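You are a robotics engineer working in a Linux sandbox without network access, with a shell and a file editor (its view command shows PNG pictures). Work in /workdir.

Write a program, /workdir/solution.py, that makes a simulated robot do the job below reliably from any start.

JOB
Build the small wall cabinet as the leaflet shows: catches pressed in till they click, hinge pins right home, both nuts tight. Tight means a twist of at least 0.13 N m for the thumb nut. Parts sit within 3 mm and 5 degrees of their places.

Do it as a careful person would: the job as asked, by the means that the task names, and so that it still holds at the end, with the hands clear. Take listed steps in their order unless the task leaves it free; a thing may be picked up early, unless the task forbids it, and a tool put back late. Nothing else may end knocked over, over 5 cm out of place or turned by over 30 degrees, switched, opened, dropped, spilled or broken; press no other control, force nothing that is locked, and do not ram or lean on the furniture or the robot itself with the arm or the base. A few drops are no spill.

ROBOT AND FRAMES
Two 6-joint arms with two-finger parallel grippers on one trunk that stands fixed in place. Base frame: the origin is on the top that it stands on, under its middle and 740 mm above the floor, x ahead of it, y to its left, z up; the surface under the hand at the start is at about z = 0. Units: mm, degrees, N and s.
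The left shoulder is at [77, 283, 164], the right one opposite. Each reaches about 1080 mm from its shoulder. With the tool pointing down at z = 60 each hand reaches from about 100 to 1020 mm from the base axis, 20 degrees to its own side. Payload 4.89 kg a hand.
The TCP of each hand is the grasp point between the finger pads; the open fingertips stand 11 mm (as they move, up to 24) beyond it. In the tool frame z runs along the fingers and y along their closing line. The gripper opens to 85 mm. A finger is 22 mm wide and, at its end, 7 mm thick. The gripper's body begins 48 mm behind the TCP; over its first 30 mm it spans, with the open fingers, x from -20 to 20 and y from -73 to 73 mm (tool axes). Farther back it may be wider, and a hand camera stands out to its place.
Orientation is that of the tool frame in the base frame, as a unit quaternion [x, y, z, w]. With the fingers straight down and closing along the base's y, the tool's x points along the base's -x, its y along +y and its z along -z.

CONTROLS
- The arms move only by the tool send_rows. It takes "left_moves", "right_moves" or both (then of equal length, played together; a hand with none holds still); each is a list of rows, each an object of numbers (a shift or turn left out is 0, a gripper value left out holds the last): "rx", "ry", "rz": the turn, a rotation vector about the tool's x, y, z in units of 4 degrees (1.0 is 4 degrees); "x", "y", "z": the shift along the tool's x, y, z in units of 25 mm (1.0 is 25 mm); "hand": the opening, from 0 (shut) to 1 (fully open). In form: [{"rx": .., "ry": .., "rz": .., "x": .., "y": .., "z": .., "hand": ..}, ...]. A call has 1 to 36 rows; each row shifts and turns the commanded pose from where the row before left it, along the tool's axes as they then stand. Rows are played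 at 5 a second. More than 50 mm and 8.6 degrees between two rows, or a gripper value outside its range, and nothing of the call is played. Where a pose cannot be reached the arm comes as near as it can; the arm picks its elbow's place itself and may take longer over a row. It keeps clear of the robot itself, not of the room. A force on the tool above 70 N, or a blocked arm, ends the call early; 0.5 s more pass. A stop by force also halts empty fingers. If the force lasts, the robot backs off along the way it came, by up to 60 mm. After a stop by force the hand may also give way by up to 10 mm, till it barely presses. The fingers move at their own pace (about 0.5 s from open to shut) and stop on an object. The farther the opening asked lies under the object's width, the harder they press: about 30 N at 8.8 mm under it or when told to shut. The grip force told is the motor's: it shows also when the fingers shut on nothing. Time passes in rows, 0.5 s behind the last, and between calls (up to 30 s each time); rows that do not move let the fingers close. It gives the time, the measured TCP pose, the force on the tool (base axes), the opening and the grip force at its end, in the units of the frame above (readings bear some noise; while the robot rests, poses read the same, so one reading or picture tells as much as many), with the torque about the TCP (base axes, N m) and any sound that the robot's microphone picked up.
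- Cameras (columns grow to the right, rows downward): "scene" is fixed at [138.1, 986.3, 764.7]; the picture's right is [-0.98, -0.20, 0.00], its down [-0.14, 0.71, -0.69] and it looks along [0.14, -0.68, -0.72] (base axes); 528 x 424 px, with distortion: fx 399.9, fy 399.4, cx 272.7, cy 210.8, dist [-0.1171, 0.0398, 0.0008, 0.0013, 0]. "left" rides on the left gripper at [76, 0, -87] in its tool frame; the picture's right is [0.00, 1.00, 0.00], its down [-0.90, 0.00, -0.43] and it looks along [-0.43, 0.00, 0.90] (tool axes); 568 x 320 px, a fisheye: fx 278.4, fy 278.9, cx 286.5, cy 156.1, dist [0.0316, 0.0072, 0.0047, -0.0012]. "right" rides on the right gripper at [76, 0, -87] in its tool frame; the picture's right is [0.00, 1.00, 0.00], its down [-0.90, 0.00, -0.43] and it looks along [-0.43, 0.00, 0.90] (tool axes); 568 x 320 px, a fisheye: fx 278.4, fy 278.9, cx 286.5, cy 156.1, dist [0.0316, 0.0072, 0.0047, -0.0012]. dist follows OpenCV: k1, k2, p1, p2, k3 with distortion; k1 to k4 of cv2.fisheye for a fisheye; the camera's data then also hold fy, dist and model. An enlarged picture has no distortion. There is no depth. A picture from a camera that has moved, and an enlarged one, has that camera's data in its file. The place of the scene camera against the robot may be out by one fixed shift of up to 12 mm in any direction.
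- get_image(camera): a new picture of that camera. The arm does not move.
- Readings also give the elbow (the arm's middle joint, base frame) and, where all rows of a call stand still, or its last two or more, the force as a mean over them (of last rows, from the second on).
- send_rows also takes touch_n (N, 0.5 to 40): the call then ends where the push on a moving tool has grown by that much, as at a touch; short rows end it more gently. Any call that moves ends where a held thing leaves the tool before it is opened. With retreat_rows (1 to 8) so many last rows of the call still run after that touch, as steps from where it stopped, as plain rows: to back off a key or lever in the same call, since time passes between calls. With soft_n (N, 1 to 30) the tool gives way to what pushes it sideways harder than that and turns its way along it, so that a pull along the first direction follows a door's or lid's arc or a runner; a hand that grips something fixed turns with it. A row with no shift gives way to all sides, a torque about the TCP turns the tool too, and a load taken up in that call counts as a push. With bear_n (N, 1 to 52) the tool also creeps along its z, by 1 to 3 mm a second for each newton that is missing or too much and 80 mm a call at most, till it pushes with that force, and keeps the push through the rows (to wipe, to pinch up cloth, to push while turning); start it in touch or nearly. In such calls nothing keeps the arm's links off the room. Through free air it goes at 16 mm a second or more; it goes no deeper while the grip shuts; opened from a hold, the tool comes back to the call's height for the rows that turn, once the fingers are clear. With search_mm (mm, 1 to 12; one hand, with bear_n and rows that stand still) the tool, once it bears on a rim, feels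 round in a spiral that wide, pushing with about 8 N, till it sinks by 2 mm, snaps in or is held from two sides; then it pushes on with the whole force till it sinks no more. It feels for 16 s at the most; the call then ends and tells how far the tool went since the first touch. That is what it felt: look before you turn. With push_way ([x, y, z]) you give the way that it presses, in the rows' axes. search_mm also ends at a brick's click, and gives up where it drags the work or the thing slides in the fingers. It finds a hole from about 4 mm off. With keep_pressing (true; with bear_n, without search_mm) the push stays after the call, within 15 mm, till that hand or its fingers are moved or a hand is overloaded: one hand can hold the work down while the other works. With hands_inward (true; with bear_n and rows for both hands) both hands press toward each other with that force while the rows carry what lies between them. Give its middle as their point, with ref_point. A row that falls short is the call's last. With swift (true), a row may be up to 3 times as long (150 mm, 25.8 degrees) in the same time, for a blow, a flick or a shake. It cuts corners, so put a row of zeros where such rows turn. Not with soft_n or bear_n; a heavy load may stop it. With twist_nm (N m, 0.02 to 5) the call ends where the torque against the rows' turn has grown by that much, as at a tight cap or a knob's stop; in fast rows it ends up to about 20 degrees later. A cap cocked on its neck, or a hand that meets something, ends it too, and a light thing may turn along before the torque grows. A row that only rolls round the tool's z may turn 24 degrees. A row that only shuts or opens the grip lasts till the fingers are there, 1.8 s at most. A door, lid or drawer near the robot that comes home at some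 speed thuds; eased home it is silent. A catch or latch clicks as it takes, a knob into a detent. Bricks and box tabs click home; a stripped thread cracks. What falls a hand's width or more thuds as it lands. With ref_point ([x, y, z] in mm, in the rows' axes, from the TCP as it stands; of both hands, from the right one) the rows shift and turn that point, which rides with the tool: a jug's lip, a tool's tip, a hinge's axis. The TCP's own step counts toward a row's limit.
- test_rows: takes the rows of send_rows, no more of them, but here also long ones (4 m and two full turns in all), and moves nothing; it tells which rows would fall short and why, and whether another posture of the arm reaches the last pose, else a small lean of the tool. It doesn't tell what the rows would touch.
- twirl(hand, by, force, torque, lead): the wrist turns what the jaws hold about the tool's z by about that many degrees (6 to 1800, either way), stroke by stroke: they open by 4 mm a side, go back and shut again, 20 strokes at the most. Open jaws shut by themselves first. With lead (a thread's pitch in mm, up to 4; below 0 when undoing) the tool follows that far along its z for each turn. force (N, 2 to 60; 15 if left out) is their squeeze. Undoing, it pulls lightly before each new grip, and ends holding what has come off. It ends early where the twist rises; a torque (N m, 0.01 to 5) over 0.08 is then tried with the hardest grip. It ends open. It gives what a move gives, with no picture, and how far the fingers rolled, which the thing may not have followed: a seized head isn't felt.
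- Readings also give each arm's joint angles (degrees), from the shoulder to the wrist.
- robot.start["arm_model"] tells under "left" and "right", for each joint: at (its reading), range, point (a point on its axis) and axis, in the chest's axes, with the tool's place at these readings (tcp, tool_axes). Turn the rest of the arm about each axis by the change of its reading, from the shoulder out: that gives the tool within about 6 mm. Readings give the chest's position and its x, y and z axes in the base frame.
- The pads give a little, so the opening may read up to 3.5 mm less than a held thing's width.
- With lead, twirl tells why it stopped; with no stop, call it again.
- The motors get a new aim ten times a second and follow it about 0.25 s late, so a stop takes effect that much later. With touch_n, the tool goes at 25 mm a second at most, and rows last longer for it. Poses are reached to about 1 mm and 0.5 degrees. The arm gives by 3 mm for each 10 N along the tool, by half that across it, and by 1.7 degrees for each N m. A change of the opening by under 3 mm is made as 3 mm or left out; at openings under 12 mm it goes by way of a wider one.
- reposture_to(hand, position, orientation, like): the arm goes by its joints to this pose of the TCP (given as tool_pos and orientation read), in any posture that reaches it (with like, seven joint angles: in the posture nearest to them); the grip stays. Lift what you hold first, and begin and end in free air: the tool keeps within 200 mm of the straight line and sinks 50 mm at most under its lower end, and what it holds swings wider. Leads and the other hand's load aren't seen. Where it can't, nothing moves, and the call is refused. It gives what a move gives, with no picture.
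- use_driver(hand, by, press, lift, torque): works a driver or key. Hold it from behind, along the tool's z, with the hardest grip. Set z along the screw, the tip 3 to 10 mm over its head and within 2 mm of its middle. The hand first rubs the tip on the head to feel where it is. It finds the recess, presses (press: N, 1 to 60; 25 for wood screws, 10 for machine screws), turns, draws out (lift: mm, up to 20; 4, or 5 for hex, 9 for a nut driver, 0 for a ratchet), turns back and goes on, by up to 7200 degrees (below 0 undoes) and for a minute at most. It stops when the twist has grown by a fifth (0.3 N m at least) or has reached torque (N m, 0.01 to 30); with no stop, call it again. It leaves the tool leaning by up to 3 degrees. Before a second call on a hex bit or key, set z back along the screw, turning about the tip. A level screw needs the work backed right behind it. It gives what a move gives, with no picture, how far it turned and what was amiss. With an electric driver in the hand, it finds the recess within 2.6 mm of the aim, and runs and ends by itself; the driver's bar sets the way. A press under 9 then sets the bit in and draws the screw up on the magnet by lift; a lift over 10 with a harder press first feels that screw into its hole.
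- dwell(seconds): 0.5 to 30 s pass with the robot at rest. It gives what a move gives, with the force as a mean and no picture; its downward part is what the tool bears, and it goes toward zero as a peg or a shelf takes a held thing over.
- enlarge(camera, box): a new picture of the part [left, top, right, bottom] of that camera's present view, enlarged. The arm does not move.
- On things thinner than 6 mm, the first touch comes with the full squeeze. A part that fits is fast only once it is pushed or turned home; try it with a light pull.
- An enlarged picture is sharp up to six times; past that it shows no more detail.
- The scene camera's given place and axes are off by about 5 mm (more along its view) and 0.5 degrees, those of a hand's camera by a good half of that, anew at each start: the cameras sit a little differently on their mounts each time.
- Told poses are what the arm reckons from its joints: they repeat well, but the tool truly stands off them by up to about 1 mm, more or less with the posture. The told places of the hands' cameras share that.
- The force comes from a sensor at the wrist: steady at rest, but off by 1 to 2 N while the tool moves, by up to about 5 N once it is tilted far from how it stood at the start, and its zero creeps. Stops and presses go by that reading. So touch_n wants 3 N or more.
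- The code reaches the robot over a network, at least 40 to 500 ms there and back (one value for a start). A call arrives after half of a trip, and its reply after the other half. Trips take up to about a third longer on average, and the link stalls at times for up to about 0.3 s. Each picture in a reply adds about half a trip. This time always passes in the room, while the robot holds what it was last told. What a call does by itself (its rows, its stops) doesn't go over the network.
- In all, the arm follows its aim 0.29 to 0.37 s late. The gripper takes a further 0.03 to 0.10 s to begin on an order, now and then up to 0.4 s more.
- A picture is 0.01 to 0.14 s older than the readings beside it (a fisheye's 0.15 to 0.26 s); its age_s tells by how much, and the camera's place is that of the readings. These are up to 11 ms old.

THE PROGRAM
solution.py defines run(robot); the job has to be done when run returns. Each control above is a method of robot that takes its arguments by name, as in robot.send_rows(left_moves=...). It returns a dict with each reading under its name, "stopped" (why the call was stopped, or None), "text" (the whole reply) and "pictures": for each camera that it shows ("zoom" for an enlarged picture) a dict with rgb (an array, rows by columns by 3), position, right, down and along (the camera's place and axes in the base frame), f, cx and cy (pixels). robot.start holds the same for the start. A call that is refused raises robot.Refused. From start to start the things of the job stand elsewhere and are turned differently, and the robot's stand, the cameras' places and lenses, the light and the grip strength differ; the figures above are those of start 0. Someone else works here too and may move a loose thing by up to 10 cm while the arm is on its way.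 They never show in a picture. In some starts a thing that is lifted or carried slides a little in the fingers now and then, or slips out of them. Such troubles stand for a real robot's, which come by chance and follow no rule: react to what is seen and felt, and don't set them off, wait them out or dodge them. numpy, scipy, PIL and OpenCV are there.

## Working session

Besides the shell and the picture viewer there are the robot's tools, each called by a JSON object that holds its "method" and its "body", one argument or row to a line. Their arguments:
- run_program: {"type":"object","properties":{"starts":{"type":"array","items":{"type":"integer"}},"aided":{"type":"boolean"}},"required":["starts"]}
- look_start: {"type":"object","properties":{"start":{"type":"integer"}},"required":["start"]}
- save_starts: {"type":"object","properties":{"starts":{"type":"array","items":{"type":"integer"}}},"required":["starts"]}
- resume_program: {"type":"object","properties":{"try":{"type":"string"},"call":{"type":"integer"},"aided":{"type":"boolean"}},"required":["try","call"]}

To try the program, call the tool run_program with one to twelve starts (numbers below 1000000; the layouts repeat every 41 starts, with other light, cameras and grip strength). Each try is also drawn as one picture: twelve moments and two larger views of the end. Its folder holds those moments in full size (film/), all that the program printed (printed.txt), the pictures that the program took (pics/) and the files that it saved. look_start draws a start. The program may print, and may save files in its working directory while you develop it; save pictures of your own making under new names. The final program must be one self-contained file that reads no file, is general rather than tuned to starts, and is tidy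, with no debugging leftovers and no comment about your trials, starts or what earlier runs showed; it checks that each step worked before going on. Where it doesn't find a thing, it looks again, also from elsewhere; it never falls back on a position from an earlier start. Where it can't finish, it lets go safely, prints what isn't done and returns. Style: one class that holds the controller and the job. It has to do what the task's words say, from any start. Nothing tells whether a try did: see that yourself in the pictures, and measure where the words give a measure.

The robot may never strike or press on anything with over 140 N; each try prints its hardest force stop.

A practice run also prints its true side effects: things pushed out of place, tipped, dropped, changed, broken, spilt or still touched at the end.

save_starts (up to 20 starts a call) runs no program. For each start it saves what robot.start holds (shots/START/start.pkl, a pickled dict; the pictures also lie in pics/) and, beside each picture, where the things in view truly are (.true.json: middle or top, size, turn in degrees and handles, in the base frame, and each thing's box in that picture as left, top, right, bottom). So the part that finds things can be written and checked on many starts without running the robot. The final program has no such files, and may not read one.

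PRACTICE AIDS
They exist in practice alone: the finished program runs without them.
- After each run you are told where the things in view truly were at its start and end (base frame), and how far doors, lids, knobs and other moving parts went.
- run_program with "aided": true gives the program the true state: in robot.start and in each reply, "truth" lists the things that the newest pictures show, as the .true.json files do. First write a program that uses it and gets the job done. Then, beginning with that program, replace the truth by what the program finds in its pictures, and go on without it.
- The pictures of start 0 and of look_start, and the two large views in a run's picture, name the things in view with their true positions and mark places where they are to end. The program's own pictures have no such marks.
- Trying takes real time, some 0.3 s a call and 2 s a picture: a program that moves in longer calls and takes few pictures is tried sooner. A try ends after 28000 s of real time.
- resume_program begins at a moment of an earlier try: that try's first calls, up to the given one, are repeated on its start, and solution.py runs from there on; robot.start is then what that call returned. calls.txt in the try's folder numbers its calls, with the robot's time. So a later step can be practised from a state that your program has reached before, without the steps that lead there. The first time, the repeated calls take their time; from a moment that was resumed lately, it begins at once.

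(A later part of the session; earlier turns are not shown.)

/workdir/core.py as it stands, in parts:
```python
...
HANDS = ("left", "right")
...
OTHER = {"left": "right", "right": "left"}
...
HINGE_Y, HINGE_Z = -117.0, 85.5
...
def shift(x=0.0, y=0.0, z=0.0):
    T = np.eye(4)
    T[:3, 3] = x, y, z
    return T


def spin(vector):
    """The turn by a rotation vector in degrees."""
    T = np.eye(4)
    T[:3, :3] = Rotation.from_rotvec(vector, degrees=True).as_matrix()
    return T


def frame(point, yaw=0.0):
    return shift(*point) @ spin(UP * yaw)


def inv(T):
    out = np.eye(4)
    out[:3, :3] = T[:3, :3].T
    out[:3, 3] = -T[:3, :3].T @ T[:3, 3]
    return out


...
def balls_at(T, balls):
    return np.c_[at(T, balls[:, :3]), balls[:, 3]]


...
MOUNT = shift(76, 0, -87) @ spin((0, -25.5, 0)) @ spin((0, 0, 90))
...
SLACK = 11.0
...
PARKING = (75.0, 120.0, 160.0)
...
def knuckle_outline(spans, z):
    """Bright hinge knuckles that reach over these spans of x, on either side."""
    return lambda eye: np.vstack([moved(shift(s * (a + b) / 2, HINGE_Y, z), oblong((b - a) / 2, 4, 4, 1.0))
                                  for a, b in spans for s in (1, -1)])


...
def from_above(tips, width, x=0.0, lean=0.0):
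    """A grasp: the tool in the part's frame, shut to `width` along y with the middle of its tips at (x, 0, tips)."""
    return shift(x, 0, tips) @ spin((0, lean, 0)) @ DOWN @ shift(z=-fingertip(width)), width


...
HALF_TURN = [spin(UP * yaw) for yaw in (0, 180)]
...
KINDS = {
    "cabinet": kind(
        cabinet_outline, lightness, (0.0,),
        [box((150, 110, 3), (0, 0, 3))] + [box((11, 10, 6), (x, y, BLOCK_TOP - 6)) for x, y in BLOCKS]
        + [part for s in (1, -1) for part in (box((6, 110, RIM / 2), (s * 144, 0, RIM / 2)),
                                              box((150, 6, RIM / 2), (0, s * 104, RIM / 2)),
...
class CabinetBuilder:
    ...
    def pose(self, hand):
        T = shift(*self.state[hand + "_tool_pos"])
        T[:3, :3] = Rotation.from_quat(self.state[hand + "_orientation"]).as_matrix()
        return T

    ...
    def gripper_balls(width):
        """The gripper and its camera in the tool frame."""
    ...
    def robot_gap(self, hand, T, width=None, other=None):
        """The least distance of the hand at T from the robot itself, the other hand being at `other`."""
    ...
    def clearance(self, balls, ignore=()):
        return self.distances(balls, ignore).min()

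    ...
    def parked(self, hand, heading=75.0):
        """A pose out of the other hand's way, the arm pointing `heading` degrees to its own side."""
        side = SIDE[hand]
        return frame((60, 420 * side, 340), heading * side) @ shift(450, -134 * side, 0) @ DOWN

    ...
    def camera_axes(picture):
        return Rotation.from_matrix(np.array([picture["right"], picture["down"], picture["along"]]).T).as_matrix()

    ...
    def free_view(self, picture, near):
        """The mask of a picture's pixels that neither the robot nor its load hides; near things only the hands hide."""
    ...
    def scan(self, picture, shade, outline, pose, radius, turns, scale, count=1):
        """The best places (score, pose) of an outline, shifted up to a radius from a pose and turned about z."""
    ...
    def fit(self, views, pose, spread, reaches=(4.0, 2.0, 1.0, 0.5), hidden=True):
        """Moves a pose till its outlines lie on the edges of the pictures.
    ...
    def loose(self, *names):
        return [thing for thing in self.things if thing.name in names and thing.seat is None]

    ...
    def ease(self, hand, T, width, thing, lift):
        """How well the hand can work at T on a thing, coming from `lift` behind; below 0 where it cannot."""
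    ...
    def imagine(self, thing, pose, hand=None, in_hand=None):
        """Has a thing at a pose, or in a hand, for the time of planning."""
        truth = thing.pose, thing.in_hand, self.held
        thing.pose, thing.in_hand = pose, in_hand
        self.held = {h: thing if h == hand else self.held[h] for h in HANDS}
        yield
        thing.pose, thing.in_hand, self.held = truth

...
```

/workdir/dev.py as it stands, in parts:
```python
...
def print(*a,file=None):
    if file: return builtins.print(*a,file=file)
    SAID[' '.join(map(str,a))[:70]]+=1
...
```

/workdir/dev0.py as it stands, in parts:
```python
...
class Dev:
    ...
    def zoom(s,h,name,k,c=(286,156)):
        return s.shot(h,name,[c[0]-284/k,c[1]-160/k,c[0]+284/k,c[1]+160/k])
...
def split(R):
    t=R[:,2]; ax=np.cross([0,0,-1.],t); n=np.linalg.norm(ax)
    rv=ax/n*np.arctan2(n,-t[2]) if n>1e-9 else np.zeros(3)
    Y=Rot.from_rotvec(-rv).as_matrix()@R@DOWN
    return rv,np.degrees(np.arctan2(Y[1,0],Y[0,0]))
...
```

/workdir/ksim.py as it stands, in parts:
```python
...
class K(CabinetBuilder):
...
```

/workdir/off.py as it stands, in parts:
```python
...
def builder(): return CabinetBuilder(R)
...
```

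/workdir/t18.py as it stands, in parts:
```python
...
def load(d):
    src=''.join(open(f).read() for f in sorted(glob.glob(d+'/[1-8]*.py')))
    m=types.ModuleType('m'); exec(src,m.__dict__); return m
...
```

View /workdir/runs/038_start32/film.png

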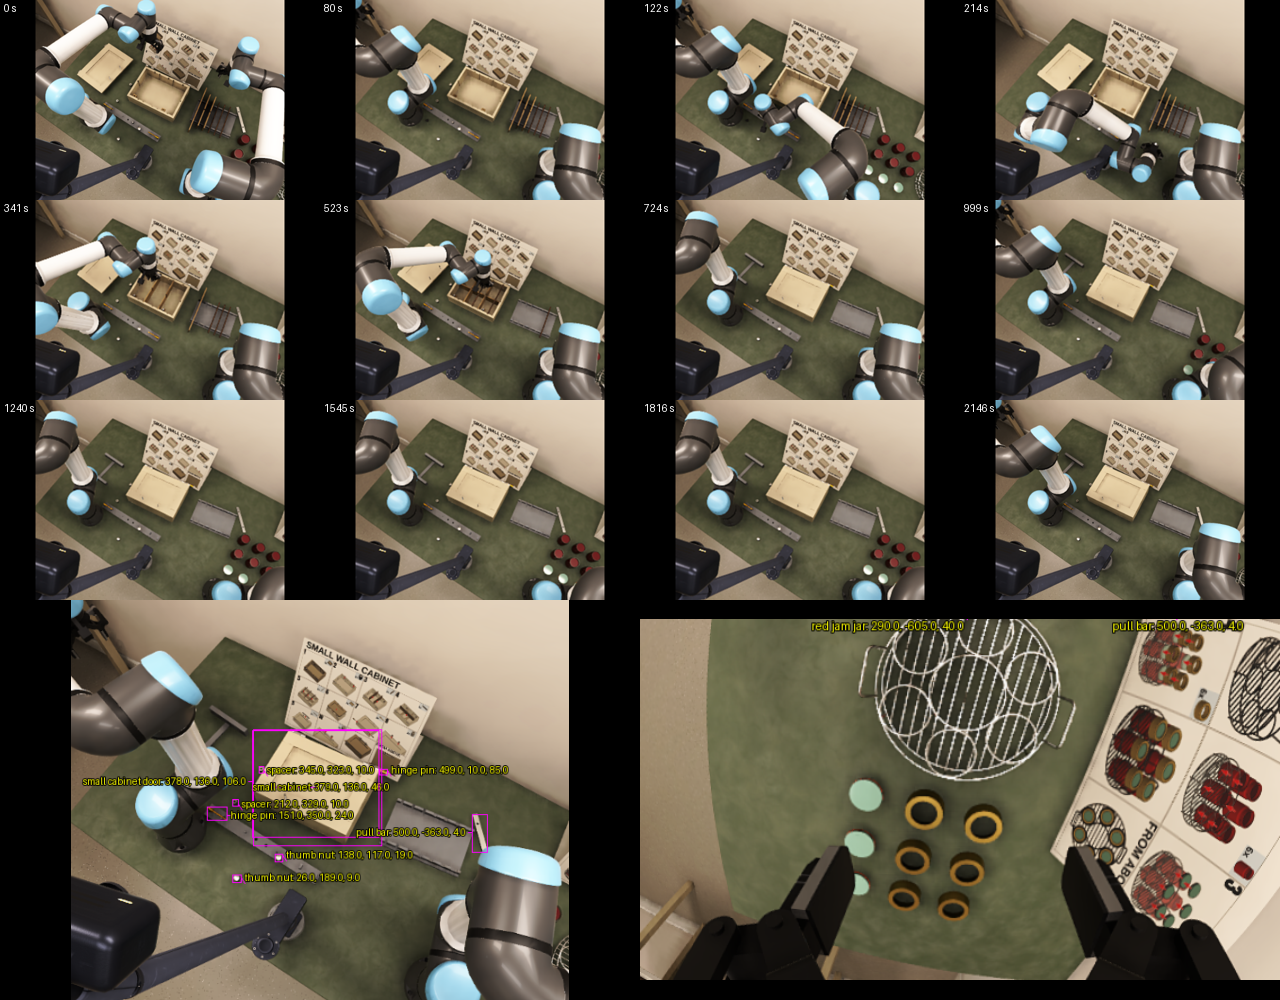

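```bash
cd /workdir; python3 - <<'E'
import pickle,json,glob
L=pickle.load(open('layouts.pkl','rb'))
for n in range(30,41):
    T={}
    for f in glob.glob('shots/%d/pics/*.true.json'%n):
        j=json.load(open(f)); j=j if isinstance(j,list) else j.get('things',j)
        for t in j: T[(t['name'],tuple(t.get('centre') or t.get('top')))]=t
    L[n]=[t for t in T.values() if 'centre' in t]
pickle.dump(L,open('layouts.pkl','wb'))
for n in L:
    c=[t for t in L[n] if t['name']=='small cabinet'][0]
    print(n,c['centre'][:2],c['yaw'],[t['centre'][:2] for t in L[n] if 'pin' in t['name']],[(t['centre'][:2],t['yaw']) for t in L[n] if 'door' in t['name']])
E
grep -n "test_rows" runs/038_start32/calls.txt | tail -5; awk '{print $4}' runs/038_start32/calls.txt | tail -150 | uniq -c | tr '\n' ' '; grep -n "" runs/038_start32/calls.txt | sed -n '395,440p' | tr '\n' ';'
```

```text
0 [398.0, 162.0] -98.0 [[221.0, 335.0], [216.0, 14.0]] [([376.0, 544.0], 172.0)]
1 [404.0, 180.0] -92.0 [[215.0, 333.0], [215.0, 11.0]] [([387.0, 512.0], 178.0)]
2 [411.0, 345.0] -90.0 [[215.0, 533.0], [215.0, 211.0]] [([307.0, 731.0], -174.0)]
3 [375.0, -18.0] -93.0 [] [([401.0, 407.0], 154.0)]
4 [363.0, 71.0] -92.0 [[165.0, 283.0], [165.0, -39.0]] [([321.0, 510.0], -160.0)]
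5 [362.0, 91.0] 4.0 [[165.0, 333.0], [165.0, 11.0]] [([415.0, 540.0], 172.0)]
6 [435.0, 27.0] -98.0 [[204.0, 281.0], [244.0, -37.0]] [([444.0, 429.0], 175.0)]
7 [420.0, 146.0] -79.0 [[215.0, 333.0], [215.0, 11.0]] [([460.0, 539.0], 168.0)]
8 [390.0, -55.0] -99.0 [[215.0, 133.0], [215.0, -188.0]] [([443.0, 365.0], 168.0)]
9 [409.0, 181.0] -91.0 [[206.0, 365.0], [204.0, 44.0]] [([435.0, 562.0], -170.0)]
10 [415.0, 225.0] -86.0 [[224.0, 384.0], [237.0, 64.0]] [([386.0, 603.0], -170.0)]
11 [414.0, 231.0] -91.0 [[216.0, 434.0], [223.0, 113.0]] [([416.0, 650.0], 167.0)]
12 [408.0, 117.0] -88.0 [[231.0, 285.0], [244.0, -36.0]] [([447.0, 510.0], -160.0)]
13 [424.0, 134.0] -78.0 [[227.0, 330.0], [228.0, 9.0]] [([344.0, 537.0], -166.0)]
14 [357.0, 109.0] 179.0 [[165.0, 333.0], [165.0, 11.0]] [([366.0, 533.0], 177.0)]
15 [390.0, 160.0] -90.0 [[215.0, 333.0], [215.0, 12.0]] [([408.0, 550.0], -162.0)]
16 [431.0, -166.0] -86.0 [[222.0, 45.0], [260.0, -274.0]] [([418.0, 239.0], -177.0)]
17 [437.0, 191.0] -91.0 [[215.0, 333.0], [215.0, 11.0]] [([388.0, 534.0], 173.0)]
18 [422.0, 208.0] -79.0 [[240.0, 340.0], [233.0, 19.0]] [([389.0, 611.0], -160.0)]
19 [403.0, 115.0] -91.0 [[215.0, 283.0], [215.0, -38.0]] [([472.0, 494.0], 172.0)]
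20 [413.0, 197.0] -74.0 [[215.0, 333.0], [215.0, 11.0]] [([321.0, 521.0], -175.0)]
21 [432.0, 145.0] -81.0 [[217.0, 357.0], [232.0, 36.0]] [([467.0, 530.0], 177.0)]
22 [397.0, 164.0] -78.0 [[204.0, 365.0], [215.0, 44.0]] [([492.0, 546.0], -172.0)]
23 [418.0, 68.0] -104.0 [[225.0, 233.0], [222.0, -88.0]] [([359.0, 423.0], -180.0)]
24 [448.0, -150.0] -93.0 [[215.0, 33.0], [215.0, -288.0]] [([288.0, 240.0], -166.0)]
25 [408.0, 98.0] -90.0 [[227.0, 307.0], [219.0, -14.0]] [([333.0, 494.0], -177.0)]
26 [390.0, 77.0] -98.0 [[215.0, 233.0], [215.0, -89.0]] [([403.0, 449.0], -161.0)]
27 [429.0, 194.0] -83.0 [[215.0, 333.0], [215.0, 12.0]] [([333.0, 520.0], -176.0)]
28 [417.0, 191.0] -94.0 [[238.0, 320.0], [252.0, -1.0]] [([396.0, 560.0], 157.0)]
29 [355.0, 0.0] 1.0 [[165.0, 233.0], [165.0, -88.0]] [([446.0, 449.0], 169.0)]
30 [422.0, 181.0] -85.0 [[245.0, 394.0], [229.0, 73.0]] [([297.0, 593.0], 177.0)]
31 [384.0, 123.0] -89.0 [[215.0, 333.0], [215.0, 11.0]] [([446.0, 568.0], 178.0)]
32 [381.0, 132.0] 94.0 [[151.0, 350.0], [149.0, 29.0]] [([357.0, 534.0], 175.0)]
33 [380.0, 91.0] -98.0 [[165.0, 283.0], [165.0, -39.0]] [([407.0, 516.0], -177.0)]
34 [429.0, 229.0] -96.0 [[211.0, 421.0], [192.0, 101.0]] [([259.0, 647.0], 179.0)]
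35 [439.0, 143.0] -89.0 [[243.0, 336.0], [265.0, 16.0]] [([410.0, 569.0], -158.0)]
36 [424.0, 200.0] 95.0 [[215.0, 333.0], [215.0, 12.0]] [([461.0, 549.0], -178.0)]
37 [397.0, 164.0] -86.0 [[215.0, 333.0], [215.0, 11.0]] [([331.0, 545.0], 173.0)]
38 [417.0, 264.0] -89.0 [[241.0, 417.0], [246.0, 96.0]] [([310.0, 654.0], -167.0)]
39 [433.0, 274.0] -88.0 [[219.0, 430.0], [248.0, 110.0]] [([330.0, 643.0], -171.0)]
40 [358.0, 82.0] -86.0 [[155.0, 298.0], [144.0, -22.0]] [([351.0, 473.0], -177.0)]
777:777 2111.3 s test_rows
779:779 2124.2 s test_rows
781:781 2132.8 s test_rows
783:783 2139.1 s test_rows
785:785 2141.9 s test_rows
      1 test_rows       1 send_rows       1 test_rows       1 send_rows       1 test_rows       1 send_rows       1 test_rows       1 send_rows       1 test_rows       1 send_rows       1 test_rows       1 send_rows       1 test_rows       1 send_rows       1 test_rows       1 send_rows       1 test_rows       1 send_rows       1 test_rows       1 send_rows       1 test_rows       1 send_rows       1 test_rows       1 send_rows       1 test_rows       1 send_rows       1 test_rows       1 send_rows       1 test_rows       1 send_rows       1 test_rows       1 send_rows       1 test_rows       1 send_rows       1 test_rows       1 send_rows       1 test_rows       1 send_rows       5 test_rows       1 send_rows       5 test_rows       1 send_rows       1 test_rows       1 send_rows       1 test_rows       1 send_rows       1 test_rows       1 send_rows       1 test_rows       1 send_rows       5 test_rows       1 send_rows       1 test_rows       1 send_rows       1 test_rows       1 send_rows       1 test_rows       1 send_rows       1 test_rows       1 send_rows       1 test_rows       1 send_rows       1 test_rows       1 send_rows       1 test_rows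       1 send_rows       5 test_rows       1 send_rows       5 test_rows       1 send_rows       1 test_rows       1 send_rows       1 test_rows       1 send_rows       1 test_rows       1 send_rows       1 test_rows       1 send_rows       5 test_rows       1 send_rows       1 test_rows       1 send_rows       9 test_rows       1 send_rows       1 test_rows       1 send_rows       1 test_rows       1 send_rows       5 test_rows       1 send_rows       1 test_rows       1 send_rows       1 test_rows       1 send_rows       1 test_rows       1 send_rows       1 test_rows       1 send_rows       1 test_rows       1 send_rows       1 test_rows       1 send_rows       1 test_rows       1 send_rows       1 test_rows       1 send_rows       1 test_rows       1 send_rows       1 test_rows       1 send_rows       1 test_rows       1 send_rows       1 test_rows       1 send_rows 395:395 756.1 s test_rows;396:396 756.6 s test_rows;397:397 765.2 s test_rows;398:398 765.5 s test_rows;399:399 765.9 s test_rows;400:400 766.3 s test_rows;401:401 766.5 s test_rows;402:402 766.9 s test_rows;403:403 767.2 s test_rows;404:404 767.5 s test_rows;405:405 768.0 s test_rows;406:406 768.6 s test_rows;407:407 769.2 s test_rows;408:408 769.7 s test_rows;409:409 770.1 s test_rows;410:410 770.9 s test_rows;411:411 771.7 s test_rows;412:412 772.4 s test_rows;413:413 772.9 s test_rows;414:414 773.5 s test_rows;415:415 774.0 s test_rows;416:416 774.6 s test_rows;417:417 775.0 s test_rows;418:418 775.6 s test_rows;419:419 776.3 s test_rows;420:420 776.8 s test_rows;421:421 777.1 s test_rows;422:422 782.9 s send_rows;423:423 783.0 s enlarge;424:424 783.3 s test_rows;425:425 786.8 s send_rows;426:426 786.9 s enlarge;427:427 787.2 s test_rows;428:428 790.9 s send_rows;429:429 791.0 s enlarge;430:430 791.3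 s test_rows;431:431 794.5 s send_rows;432:432 794.7 s enlarge;433:433 795.1 s test_rows;434:434 800.5 s send_rows;435:435 800.7 s test_rows;436:436 806.4 s send_rows;437:437 806.5 s enlarge;438:438 806.8 s test_rows;439:439 810.6 s send_rows;440:440 810.8 s enlarge;
```

```bash
cd /workdir; cat build.sh mkexp.py; ls exp*.py x*.py 2>/dev/null; cat src/90_main.py; cat > t32.py <<'E'
from ksim import *
s=K(32)
pin=[t for t in s.loose('pin') if t.pose[1,3]>300][0]
print(pin.pose.round(1))
sort=KINDS['pin']
def rep(label,g,w):
    out=[]
    for hand in HANDS:
        T=pin.pose@g
        with s.imagine(pin,pin.pose,hand,inv(g)):
            e=s.ease(hand,T,w+SLACK,pin,100)
            gaps=[min(s.robot_gap(hand,P,w+SLACK,s.parked(OTHER[hand],h)) for P in (T,T@shift(z=-25),T@shift(z=-100))) for h in PARKING]
            room=s.clearance(balls_at(T,s.gripper_balls(w+SLACK)),[pin])
        out.append('%s e%5.0f g%5.0f room%4.1f'%(hand,e,max(gaps),room))
    return out, T
for i,(g,w) in enumerate(sort.grasps+list(sort.makeshift)):
    o,T=rep(i,g,w)
    if 'g -inf' not in o[1] or 'g -inf' not in o[0]: print(i,w,T[:3,3].round(),T[:3,2].round(2),T[:3,0].round(1),*o)
E
python3 t32.py
```

```text
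#!/bin/bash
cd /workdir
if [ -n "$1" ]; then cat src/[1-8]*.py dev.py $1 > solution.py; else cat src/*.py | grep -v '^ *self\.note(' > solution.py; fi
(cat src/[1-8]*.py; echo; echo 'CabinetBuilder.note=lambda *a:None') > core.py
python3 -c "import ast;ast.parse(open('solution.py').read())"
"""mkexp.py LAST|- [state.pkl|-] [extra.py] : builds a dev solution.py that stops after step LAST, optionally resumed"""
import sys,pickle,base64,subprocess,zlib
a=sys.argv[1:]+['-']*3
t='\nDev.LAST=%r\n'%a[0]
if a[2]!='-': t+=open(a[2]).read()
if a[1]!='-':
    t+='BLOB=%r\ndef run(robot): play(Dev.resume(robot,BLOB))\n'%base64.b64encode(zlib.compress(open(a[1],'rb').read()))
    print('resume at call',pickle.load(open(a[1],'rb'))['ncall'])
else: t+='def run(robot): play(Dev(robot))\n'
open('exp.py','w').write(t); subprocess.run(['./build.sh','exp.py'])
exp.py
x_cab.py
x_d2.py
x_d2_body.py
x_d3.py
x_d3_body.py
x_drop.py
x_ledge.py
x_plan.py
x_probe.py
x_s2.py
x_s3.py
x_skip.py
x_small.py


def run(robot):
    CabinetBuilder(robot).run()
[[ -0.   1.   0. 151.]
 [ -1.  -0.   0. 350.]
 [  0.   0.   1.  24.]
 [  0.   0.   0.   1.]]
0 12.0 [151. 379.  44.] [ 0.  0. -1.] [-0. -1. -0.] left e -inf g -inf room 4.8 right e -inf g  -40 room 4.8
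1 12.0 [151. 375.  43.] [-0. -0. -1.] [ 0.  1. -0.] left e -inf g -inf room 4.1 right e -inf g  -39 room 4.1
2 12.0 [151. 375.  43.] [ 0.  0. -1.] [-0. -1. -0.] left e -inf g -inf room 4.1 right e -inf g  -39 room 4.1
3 12.0 [151. 377.  45.] [ 0.    0.21 -0.98] [0.  1.  0.2] left e -inf g -inf room 4.5 right e -inf g  -32 room 4.5
4 12.0 [151. 374.  45.] [-0.   -0.21 -0.98] [-0.  -1.   0.2] left e -inf g -inf room 4.5 right e -inf g  -49 room 4.5
5 12.0 [151. 374.  45.] [-0.   -0.21 -0.98] [ 0.   1.  -0.2] left e -inf g -inf room 4.5 right e -inf g  -49 room 4.5
6 12.0 [151. 377.  45.] [ 0.    0.21 -0.98] [-0.  -1.  -0.2] left e -inf g -inf room 4.5 right e -inf g  -32 room 4.5
7 12.0 [151. 372.  46.] [ 0.    0.41 -0.91] [0.  0.9 0.4] left e -inf g -inf room 4.9 right e -inf g  -24 room 4.9
10 12.0 [151. 372.  46.] [ 0.    0.41 -0.91] [-0.  -0.9 -0.4] left e -inf g -inf room 4.9 right e -inf g  -24 room 4.9
11 12.0 [151. 367.  45.] [ 0.    0.59 -0.81] [0.  0.8 0.6] left e -inf g -inf room 5.1 right e -inf g  -22 room 5.1
14 12.0 [151. 367.  45.] [ 0.    0.59 -0.81] [-0.  -0.8 -0.6] left e -inf g -inf room 5.1 right e -inf g  -22 room 5.1
15 12.0 [151. 361.  43.] [ 0.    0.77 -0.64] [0.  0.6 0.8] left e -inf g  -20 room 5.3 right e -inf g  -20 room 5.3
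18 12.0 [151. 361.  43.] [ 0.    0.77 -0.64] [-0.  -0.6 -0.8] left e -inf g  -20 room 5.1 right e -inf g  -20 room 5.1
19 12.0 [151. 357.  40.] [ 0.01  0.88 -0.47] [0.  0.5 0.9] left e -inf g  -18 room 5.2 right e -inf g  -18 room 5.2
22 12.0 [151. 357.  40.] [ 0.01  0.88 -0.47] [-0.  -0.5 -0.9] left e -inf g  -18 room-14.4 right e -inf g  -18 room-14.4
23 5.0 [151. 351.  45.] [-0. -0. -1.] [ 0.  1. -0.] left e -inf g -inf room 5.2 right e -inf g  -22 room 5.2
24 5.0 [151. 351.  45.] [ 0.  0. -1.] [-0. -1. -0.] left e -inf g -inf room 5.2 right e -inf g  -22 room 5.2
25 5.0 [144. 351.  44.] [ 0.31 -0.   -0.95] [ 0.  1. -0.] left e -inf g -inf room 5.0 right e -inf g  -55 room 5.0
26 5.0 [144. 351.  44.] [ 0.31 -0.   -0.95] [-0. -1. -0.] left e -inf g -inf room 5.0 right e -inf g  -48 room 5.0
27 5.0 [158. 351.  44.] [-0.31  0.   -0.95] [ 0.  1. -0.] left e -inf g  -39 room 5.0 right e  310 g   -4 room 5.0
28 5.0 [158. 351.  44.] [-0.31  0.   -0.95] [-0. -1. -0.] left e -inf g  -39 room 5.0 right e  318 g   -4 room 5.0
30 5.0 [139. 351.  42.] [ 0.54 -0.   -0.84] [-0. -1. -0.] left e -inf g -inf room 4.7 right e -inf g  -60 room 4.7
31 5.0 [163. 351.  42.] [-0.54  0.   -0.84] [ 0.  1. -0.] left e  296 g   -5 room 4.7 right e  313 g   -1 room 4.7
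32 5.0 [163. 351.  42.] [-0.54  0.   -0.84] [-0. -1. -0.] left e  299 g   -5 room 4.7 right e  320 g   -1 room 4.7
33 70.0 [151. 350.  37.] [ 0. -0. -1.] [-1.  0. -0.] left e -inf g -inf room11.6 right e -inf g  -34 room11.6
34 70.0 [151. 350.  37.] [-0.  0. -1.] [ 1. -0. -0.] left e -inf g -inf room11.6 right e -inf g  -19 room11.6
35 70.0 [147. 350.  36.] [ 0.31 -0.   -0.95] [-1.   0.  -0.3] left e -inf g -inf room10.0 right e -inf g  -50 room10.0
36 70.0 [147. 350.  36.] [ 0.31 -0.   -0.95] [ 1.  -0.   0.3] left e -inf g -inf room10.0 right e -inf g  -50 room10.0
37 70.0 [155. 350.  36.] [-0.31  0.   -0.95] [-1.   0.   0.3] left e -inf g -inf room10.0 right e -inf g  -17 room10.0
38 70.0 [155. 350.  36.] [-0.31  0.   -0.95] [ 1.  -0.  -0.3] left e -inf g -inf room10.0 right e -inf g  -12 room10.0
39 70.0 [144. 350.  35.] [ 0.54 -0.   -0.84] [-0.8  0.  -0.5] left e -inf g -inf room 8.8 right e -inf g  -80 room 8.8
40 70.0 [144. 350.  35.] [ 0.54 -0.   -0.84] [ 0.8 -0.   0.5] left e -inf g -inf room 8.8 right e -inf g  -80 room 8.8
41 70.0 [158. 350.  35.] [-0.54  0.   -0.84] [-0.8  0.   0.5] left e -inf g  -29 room 8.8 right e -inf g  -10 room 8.8
42 70.0 [158. 350.  35.] [-0.54  0.   -0.84] [ 0.8 -0.  -0.5] left e -inf g  -10 room 8.8 right e -inf g  -10 room 8.8
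```

```bash
cd /workdir; cat dev.py | head -70; cat > t32.py <<'E'
from ksim import *
s=K(32)
pin=[t for t in s.loose('pin') if t.pose[1,3]>300][0]
def rep(label,g,w):
    out=[]
    for hand in HANDS:
        T=pin.pose@g
        with s.imagine(pin,pin.pose,hand,inv(g)):
            e=s.ease(hand,T,w+SLACK,pin,100)
            gaps=[min(s.robot_gap(hand,P,w+SLACK,s.parked(OTHER[hand],h)) for P in (T,T@shift(z=-25),T@shift(z=-100))) for h in PARKING]
            room=s.clearance(balls_at(T,s.gripper_balls(w+SLACK)),[pin])
        out.append('%s e%5.0f g%5.0f room%4.1f'%(hand,e,max(gaps),room))
    return out, T
for x in (-1,33):
  for roll in (0,18,33,48):
    for lean in (0,15,30):
      for S in HALF_TURN:
        g,w=from_above(-3.0 if not lean else -3+4*np.sin(np.radians(lean)),5.0,0,lean)
        g=shift(x)@spin((-roll,0,0))@g@S
        o,T=rep(0,g,w)
        print(x,roll,lean,T[:3,3].round(),T[:3,2].round(2),*o)
E
python3 t32.py
```

```text
import pickle, time, traceback, base64, zlib
np.set_printoptions(precision=2, suppress=True, linewidth=200)
def log(*a):
    with open('log.txt','a') as f: print(*a,file=f)
def brief(r):
    known=('clock','left_','right_','chest','left joints','right joints')
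    return ' / '.join(l for l in r['text'].split('\n') if not l.startswith(known+('head pan',)))
class Stop(BaseException): pass
import builtins, collections
SAID=collections.Counter()
def print(*a,file=None):
    if file: return builtins.print(*a,file=file)
    SAID[' '.join(map(str,a))[:70]]+=1
class Dev(CabinetBuilder):
    LAST=None; SKIP=(); GO_ON=False
    def __init__(s,robot):
        s.truth=robot.start.get('truth') or []; s.ncall=0; s.tag=''; s.done=[]
        super().__init__(robot)
    def call(s,name,**k):
        try: r=super().call(name,**k)
        except s.robot.Refused as e: log('  #%d REFUSED'%s.ncall,name,e); raise
        s.ncall+=1
        if r.get('truth'): s.truth=r['truth']
        b=brief(r)
        if name in('send_rows','twirl','reposture_to','dwell') and (b or set(k)-{'left_moves','right_moves','seconds'}):
            h=k.get('hand') or ('left' if 'left_moves' in k else 'right')
            log('  #%d %.0fs'%(s.ncall,r['clock']),name[:5],h[0],' '.join('%s=%s'%(a,v) for a,v in k.items() if 'moves' not in a and a!='hand'),r[h+'_tool_pos'],'F',r[h+'_contact_force'],'T',r[h+'_ft_torque'],'w',r[h+'_gripper_width'],'|',b.replace('the commanded pose now lies on the row\'s line, as far along as the tool got','').replace('the force on the tool changed by as much as was asked','touch'))
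        if name=='test_rows' and b!='every row is in reach': log('  #%d test'%s.ncall,b[:200])
        return r
    def shoot(s,hand,points,*a):
        p=super().shoot(hand,points,*a)
        q=dict(p,rgb=None,free=np.packbits(p['free']),mount=s.mount[hand],truth=s.truth,tag=s.tag,call=s.ncall,things=[(t.name,t.pose,t.seat,t.in_hand,t is s.held[hand]) for t in s.things]); p['call']=s.ncall
        pickle.dump(q,open('p%03d.pkl'%s.ncall,'wb'))
        return p
    def note(s,*w): log('#%d'%s.ncall,*w)
    def save(s,tag):
        d={k:v for k,v in s.__dict__.items() if k not in('robot','state','truth')}; d['lens']={h:dict(v,rgb=np.zeros((320,568,0))) for h,v in d['lens'].items()}
        for t in s.things:
            if len(s.calibrated)==2: t.source=None
            for p in t.views:
                for k in [k for k in p if not isinstance(k,str)]: del p[k]
        pickle.dump(d,open('state_%s.pkl'%tag.replace(' ','_'),'wb')); log('== %s at call %d, %.0f s, cpu %.0f'%(tag,s.ncall,s.state['clock'],time.process_time()))
    @classmethod
    def resume(cls,robot,blob):
        s=cls(robot) if 'arm_model' in robot.start and 'left' in robot.start.get('pictures',{}) else cls.__new__(cls)
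        s.robot=robot; s.state=robot.start; s.truth=[]
        s.__dict__.update(pickle.loads(zlib.decompress(base64.b64decode(blob))))
        return s
    def attempt(s,label,step,arguments):
        if label in s.done or label in s.SKIP: return True
        s.tag=label; s.call('dwell',seconds=0.5); s.save(label)
        ok=super().attempt(label,step,arguments); s.done.append(label)
        if not ok and s.GO_ON and not label.startswith(('look','clear')):
            print('SKIPPED',label); ok=True
            for h in HANDS:
                if s.held[h] is not None: super().attempt('x',s.let_go,(h,))
        if label==s.LAST: s.call('dwell',seconds=0.5); s.save('last'); raise Stop
        return ok
def play(s):
    try: s.run()
    except Stop: pass
    except Exception: log(traceback.format_exc()[-900:]); print('CRASH',s.tag)
    builtins.print('; '.join(k+('*%d'%v if v>1 else '') for k,v in SAID.items()))
    log('== end %.0f s, cpu %.0f'%(s.state['clock'],time.process_time()))
-1 0 0 [151. 351.  45.] [-0. -0. -1.] left e -inf g -inf room 5.2 right e -inf g  -22 room 5.2
-1 0 0 [151. 351.  45.] [-0. -0. -1.] left e -inf g -inf room 5.2 right e -inf g  -22 room 5.2
-1 0 15 [151. 345.  45.] [ 0.    0.26 -0.97] left e -inf g -inf room 4.6 right e -inf g  -11 room 4.6
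-1 0 15 [151. 345.  45.] [ 0.    0.26 -0.97] left e -inf g -inf room 4.6 right e  316 g   -5 room 4.6
-1 0 30 [151. 339.  44.] [ 0.    0.5  -0.87] left e -inf g  -10 room 3.0 right e  307 g   -1 room 3.0
-1 0 30 [151. 339.  44.] [ 0.    0.5  -0.87] left e -inf g  -10 room 3.0 right e  316 g   -1 room 3.0
-1 18 0 [158. 351.  44.] [-0.31  0.   -0.95] left e -inf g  -39 room 5.0 right e  310 g   -4 room 5.0
-1 18 0 [158. 351.  44.] [-0.31  0.   -0.95] left e -inf g  -39 room 5.0 right e  318 g   -4 room 5.0
-1 18 15 [158. 345.  44.] [-0.3   0.26 -0.92] left e  312 g   -3 room 4.0 right e  317 g   -1 room 4.0
-1 18 15 [158. 345.  44.] [-0.3   0.26 -0.92] left e  312 g   -3 room 4.0 right e  325 g   -1 room 4.0
-1 18 30 [157. 339.  43.] [-0.26  0.5  -0.82] left e  323 g    1 room 2.2 right e  315 g    1 room 2.2
-1 18 30 [157. 339.  43.] [-0.26  0.5  -0.82] left e  320 g    1 room 2.2 right e  324 g    1 room 2.2
-1 33 0 [163. 351.  42.] [-0.54  0.   -0.84] left e  296 g   -5 room 4.7 right e  313 g   -1 room 4.7
-1 33 0 [163. 351.  42.] [-0.54  0.   -0.84] left e  299 g   -5 room 4.7 right e  320 g   -1 room 4.7
-1 33 15 [163. 345.  42.] [-0.52  0.26 -0.81] left e  328 g    2 room 3.8 right e  322 g    2 room 3.8
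-1 33 15 [163. 345.  42.] [-0.52  0.26 -0.81] left e  328 g    2 room 3.8 right e  330 g    2 room 3.8
-1 33 30 [162. 339.  41.] [-0.47  0.5  -0.73] left e  326 g    4 room 1.9 right e  319 g    4 room 1.9
-1 33 30 [162. 339.  41.] [-0.47  0.5  -0.73] left e  324 g    4 room 1.9 right e  328 g    4 room 1.9
-1 48 0 [167. 351.  38.] [-0.74  0.   -0.67] left e  318 g    3 room 2.5 right e  313 g    3 room 2.5
-1 48 0 [167. 351.  38.] [-0.74  0.   -0.67] left e -inf g    3 room-4.8 right e -inf g    3 room-4.8
-1 48 15 [167. 345.  38.] [-0.72  0.26 -0.65] left e -inf g    4 room 1.8 right e -inf g    4 room 1.8
-1 48 15 [167. 345.  38.] [-0.72  0.26 -0.65] left e -inf g    4 room 1.8 right e -inf g    4 room 1.8
-1 48 30 [166. 339.  37.] [-0.64  0.5  -0.58] left e -inf g    4 room-10.7 right e -inf g    4 room-10.7
-1 48 30 [166. 339.  37.] [-0.64  0.5  -0.58] left e -inf g    4 room-10.7 right e -inf g    4 room-10.7
33 0 0 [151. 317.  45.] [-0. -0. -1.] left e -inf g -inf room 2.5 right e -inf g  -11 room 2.5
33 0 0 [151. 317.  45.] [-0. -0. -1.] left e -inf g -inf room 2.5 right e  345 g   -1 room 2.5
33 0 15 [151. 311.  45.] [ 0.    0.26 -0.97] left e -inf g -inf room 4.2 right e  339 g    1 room 4.2
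33 0 15 [151. 311.  45.] [ 0.    0.26 -0.97] left e -inf g -inf room 4.2 right e  348 g    1 room 4.2
33 0 30 [151. 305.  44.] [ 0.    0.5  -0.87] left e  351 g    4 room 6.7 right e  342 g    4 room 6.7
33 0 30 [151. 305.  44.] [ 0.    0.5  -0.87] left e  345 g    4 room 6.7 right e  351 g    4 room 6.7
33 18 0 [157. 317.  44.] [-0.31  0.   -0.95] left e -inf g  -26 room 2.3 right e  346 g    4 room 2.3
33 18 0 [157. 317.  44.] [-0.31  0.   -0.95] left e -inf g  -26 room 2.3 right e  354 g    4 room 2.3
33 18 15 [157. 311.  44.] [-0.3   0.26 -0.92] left e  350 g    4 room 3.7 right e  343 g    4 room 3.7
33 18 15 [157. 311.  44.] [-0.3   0.26 -0.92] left e  348 g    4 room 3.7 right e  351 g    4 room 3.7
33 18 30 [157. 305.  43.] [-0.26  0.5  -0.82] left e  343 g    4 room 5.4 right e  335 g    4 room 5.4
33 18 30 [157. 305.  43.] [-0.26  0.5  -0.82] left e  339 g    4 room 5.4 right e  343 g    4 room 5.4
33 33 0 [162. 317.  42.] [-0.54  0.   -0.84] left e  334 g    4 room 1.8 right e  330 g    4 room 1.8
33 33 0 [162. 317.  42.] [-0.54  0.   -0.84] left e  335 g    4 room 1.8 right e  338 g    4 room 1.8
33 33 15 [162. 311.  42.] [-0.52  0.26 -0.81] left e  336 g    4 room 3.5 right e  330 g    4 room 3.5
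33 33 15 [162. 311.  42.] [-0.52  0.26 -0.81] left e  335 g    4 room 3.5 right e  338 g    4 room 3.5
33 33 30 [162. 305.  41.] [-0.47  0.5  -0.73] left e  329 g    4 room 2.9 right e  321 g    4 room 2.9
33 33 30 [162. 305.  41.] [-0.47  0.5  -0.73] left e  325 g    4 room 2.9 right e  330 g    4 room 2.9
33 48 0 [167. 317.  38.] [-0.74  0.   -0.67] left e  319 g    4 room 1.5 right e  316 g    4 room 1.5
33 48 0 [167. 317.  38.] [-0.74  0.   -0.67] left e -inf g    4 room-3.1 right e -inf g    4 room-3.1
33 48 15 [167. 311.  38.] [-0.72  0.26 -0.65] left e -inf g    4 room-10.8 right e -inf g    4 room-10.8
33 48 15 [167. 311.  38.] [-0.72  0.26 -0.65] left e -inf g    4 room-10.8 right e -inf g    4 room-10.8
33 48 30 [166. 305.  37.] [-0.64  0.5  -0.58] left e -inf g    4 room-10.1 right e -inf g    4 room-10.1
33 48 30 [166. 305.  37.] [-0.64  0.5  -0.58] left e -inf g    4 room-10.1 right e -inf g    4 room-10.1
```

```bash
cd /workdir; cat > pl.py <<'E'
from off import *
LAY=pickle.load(open('layouts.pkl','rb'))
def plain(f,hand='left',width=85):
    j=json.load(open(f[:-3]+'json')); s=builder(); C=shift(*j['position']); C[:3,:3]=s.camera_axes(j)
    p={'rgb':np.array(Image.open(f).convert('RGB'),np.float32),'f':j['f'],'hand':hand,'tool':C@inv(MOUNT),'centre':np.array([j['cx'],j['cy']]),'width':width,'file':f}
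    s.state=dict(s.state); o=OTHER[hand]; s.state[hand+'_gripper_width']=width; T=s.parked(o)
    s.state[o+'_tool_pos']=T[:3,3]; s.state[o+'_orientation']=Rotation.from_matrix(T[:3,:3]).as_quat(); p['free']=s.free_view(p,False)
    return p
def zooms(run): return sorted(glob.glob(run+'/pics/*zoom.png'),key=lambda f:int(os.path.basename(f).split('_')[0]))
def truth(n,name):
    t=[t for t in LAY[n%41] if t['name'].split()[-1]==name][0]
    return frame((*t['centre'][:2],30*(name=='door')),t['yaw'])@shift(0,6.75,0)
E
cat > th.py <<'E'
from pl import *
s=builder()
for run in sys.argv[1:]:
    n=int(run.split('start')[1]); P=[plain(f,'left' if i<4 else 'right') for i,f in enumerate(zooms(run)[:8])]
    for name in ('door','cabinet'):
        outline = knuckle_outline(*(([(98, 112), (136, 150)], HINGE_Z) if name == "cabinet" else ([(113, 135)], 0.5)))
        pose=truth(n,name); row=[]
        for p in P:
            T,share=s.fit([(p, lightness, KINDS[name].outline)], pose, (5, 5, 5, 0, 0, 2), (4, 2, 1))
            row.append([s.scan(p,lightness,outline,T@S,4,(0,),1.0)[0][0] for S in HALF_TURN]+[share])
        row=np.array(row); print(n,name[:3],'true',row[:,0],'flip',row[:,1],flush=True)
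E
(python3 th.py runs/038_start3[0-5] > th1.txt &  python3 th.py runs/038_start3[6-9] runs/038_start4* > th2.txt; wait); cat th1.txt th2.txt
```

```text
30 doo true [0.03 0.   0.19 0.   0.   0.   0.   0.  ] flip [0.25 0.13 0.07 0.   0.   0.   0.   0.  ]
30 cab true [0.   0.29 0.36 0.19 0.52 0.   0.   0.72] flip [0.06 0.07 0.   0.   0.2  0.   0.   0.  ]
31 doo true [0.63 0.   0.65 0.   0.   0.   0.   0.  ] flip [0.16 0.01 0.1  0.   0.   0.   0.   0.  ]
31 cab true [0.   0.72 0.68 0.72 0.68 0.   0.   0.75] flip [0.   0.08 0.15 0.14 0.06 0.   0.   0.11]
32 doo true [ 0.64  0.    0.66  0.    0.    0.    0.   -0.  ] flip [0.05 0.   0.09 0.   0.   0.   0.   0.  ]
32 cab true [0.   0.71 0.67 0.71 0.63 0.   0.   0.33] flip [ 0.    0.03  0.08  0.07  0.04  0.    0.   -0.09]
33 doo true [0.67 0.   0.67 0.   0.   0.   0.   0.  ] flip [0.08 0.08 0.04 0.   0.   0.   0.   0.18]
33 cab true [0.   0.67 0.67 0.82 0.7  0.   0.   0.73] flip [0.   0.09 0.11 0.11 0.16 0.   0.   0.  ]
34 doo true [0.59 0.   0.   0.   0.   0.   0.   0.  ] flip [0.08 0.   0.08 0.   0.   0.   0.   0.  ]
34 cab true [0.39 0.83 0.7  0.75 0.   0.   0.   0.41] flip [ 0.11 -0.04  0.    0.    0.13  0.    0.    0.  ]
35 doo true [0.64 0.   0.69 0.   0.   0.   0.   0.  ] flip [0.05 0.05 0.13 0.   0.   0.   0.   0.  ]
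35 cab true [0.   0.78 0.7  0.83 0.71 0.   0.1  0.73] flip [0.   0.03 0.   0.   0.21 0.   0.   0.  ]
36 doo true [0.65 0.   0.65 0.   0.   0.   0.   0.  ] flip [0.06 0.07 0.06 0.   0.   0.   0.   0.31]
36 cab true [0.4  0.79 0.   0.   0.23 0.   0.   0.  ] flip [ 0.    0.1   0.01 -0.03  0.08  0.    0.    0.1 ]
37 doo true [0.57 0.   0.64 0.   0.   0.   0.   0.  ] flip [0.13 0.1  0.07 0.   0.   0.   0.   0.  ]
37 cab true [0.   0.76 0.66 0.79 0.59 0.   0.   0.7 ] flip [0.   0.08 0.08 0.   0.08 0.   0.   0.03]
38 doo true [0.61 0.   0.   0.   0.   0.   0.   0.  ] flip [0.04 0.   0.04 0.   0.   0.   0.   0.  ]
38 cab true [0.4  0.77 0.74 0.7  0.   0.   0.   0.66] flip [0.15 0.2  0.08 0.   0.17 0.   0.   0.  ]
39 doo true [0.57 0.   0.   0.   0.   0.   0.   0.  ] flip [0.09 0.   0.05 0.   0.   0.   0.   0.  ]
39 cab true [0.47 0.79 0.74 0.7  0.   0.   0.   0.65] flip [0.15 0.12 0.05 0.   0.1  0.   0.   0.  ]
40 doo true [0.62 0.   0.72 0.   0.   0.   0.   0.  ] flip [0.15 0.06 0.23 0.06 0.   0.   0.   0.1 ]
40 cab true [0.   0.39 0.64 0.77 0.35 0.   0.   0.76] flip [ 0.    0.11  0.06 -0.02  0.13  0.    0.    0.24]
436 doo true [0.72 0.   0.76 0.   0.   0.   0.   0.  ] flip [ 0.24  0.06  0.29  0.02  0.    0.    0.   -0.07]
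436 cab true [0.   0.67 0.6  0.81 0.61 0.   0.   0.79] flip [0.   0.08 0.19 0.08 0.16 0.   0.02 0.  ]
```

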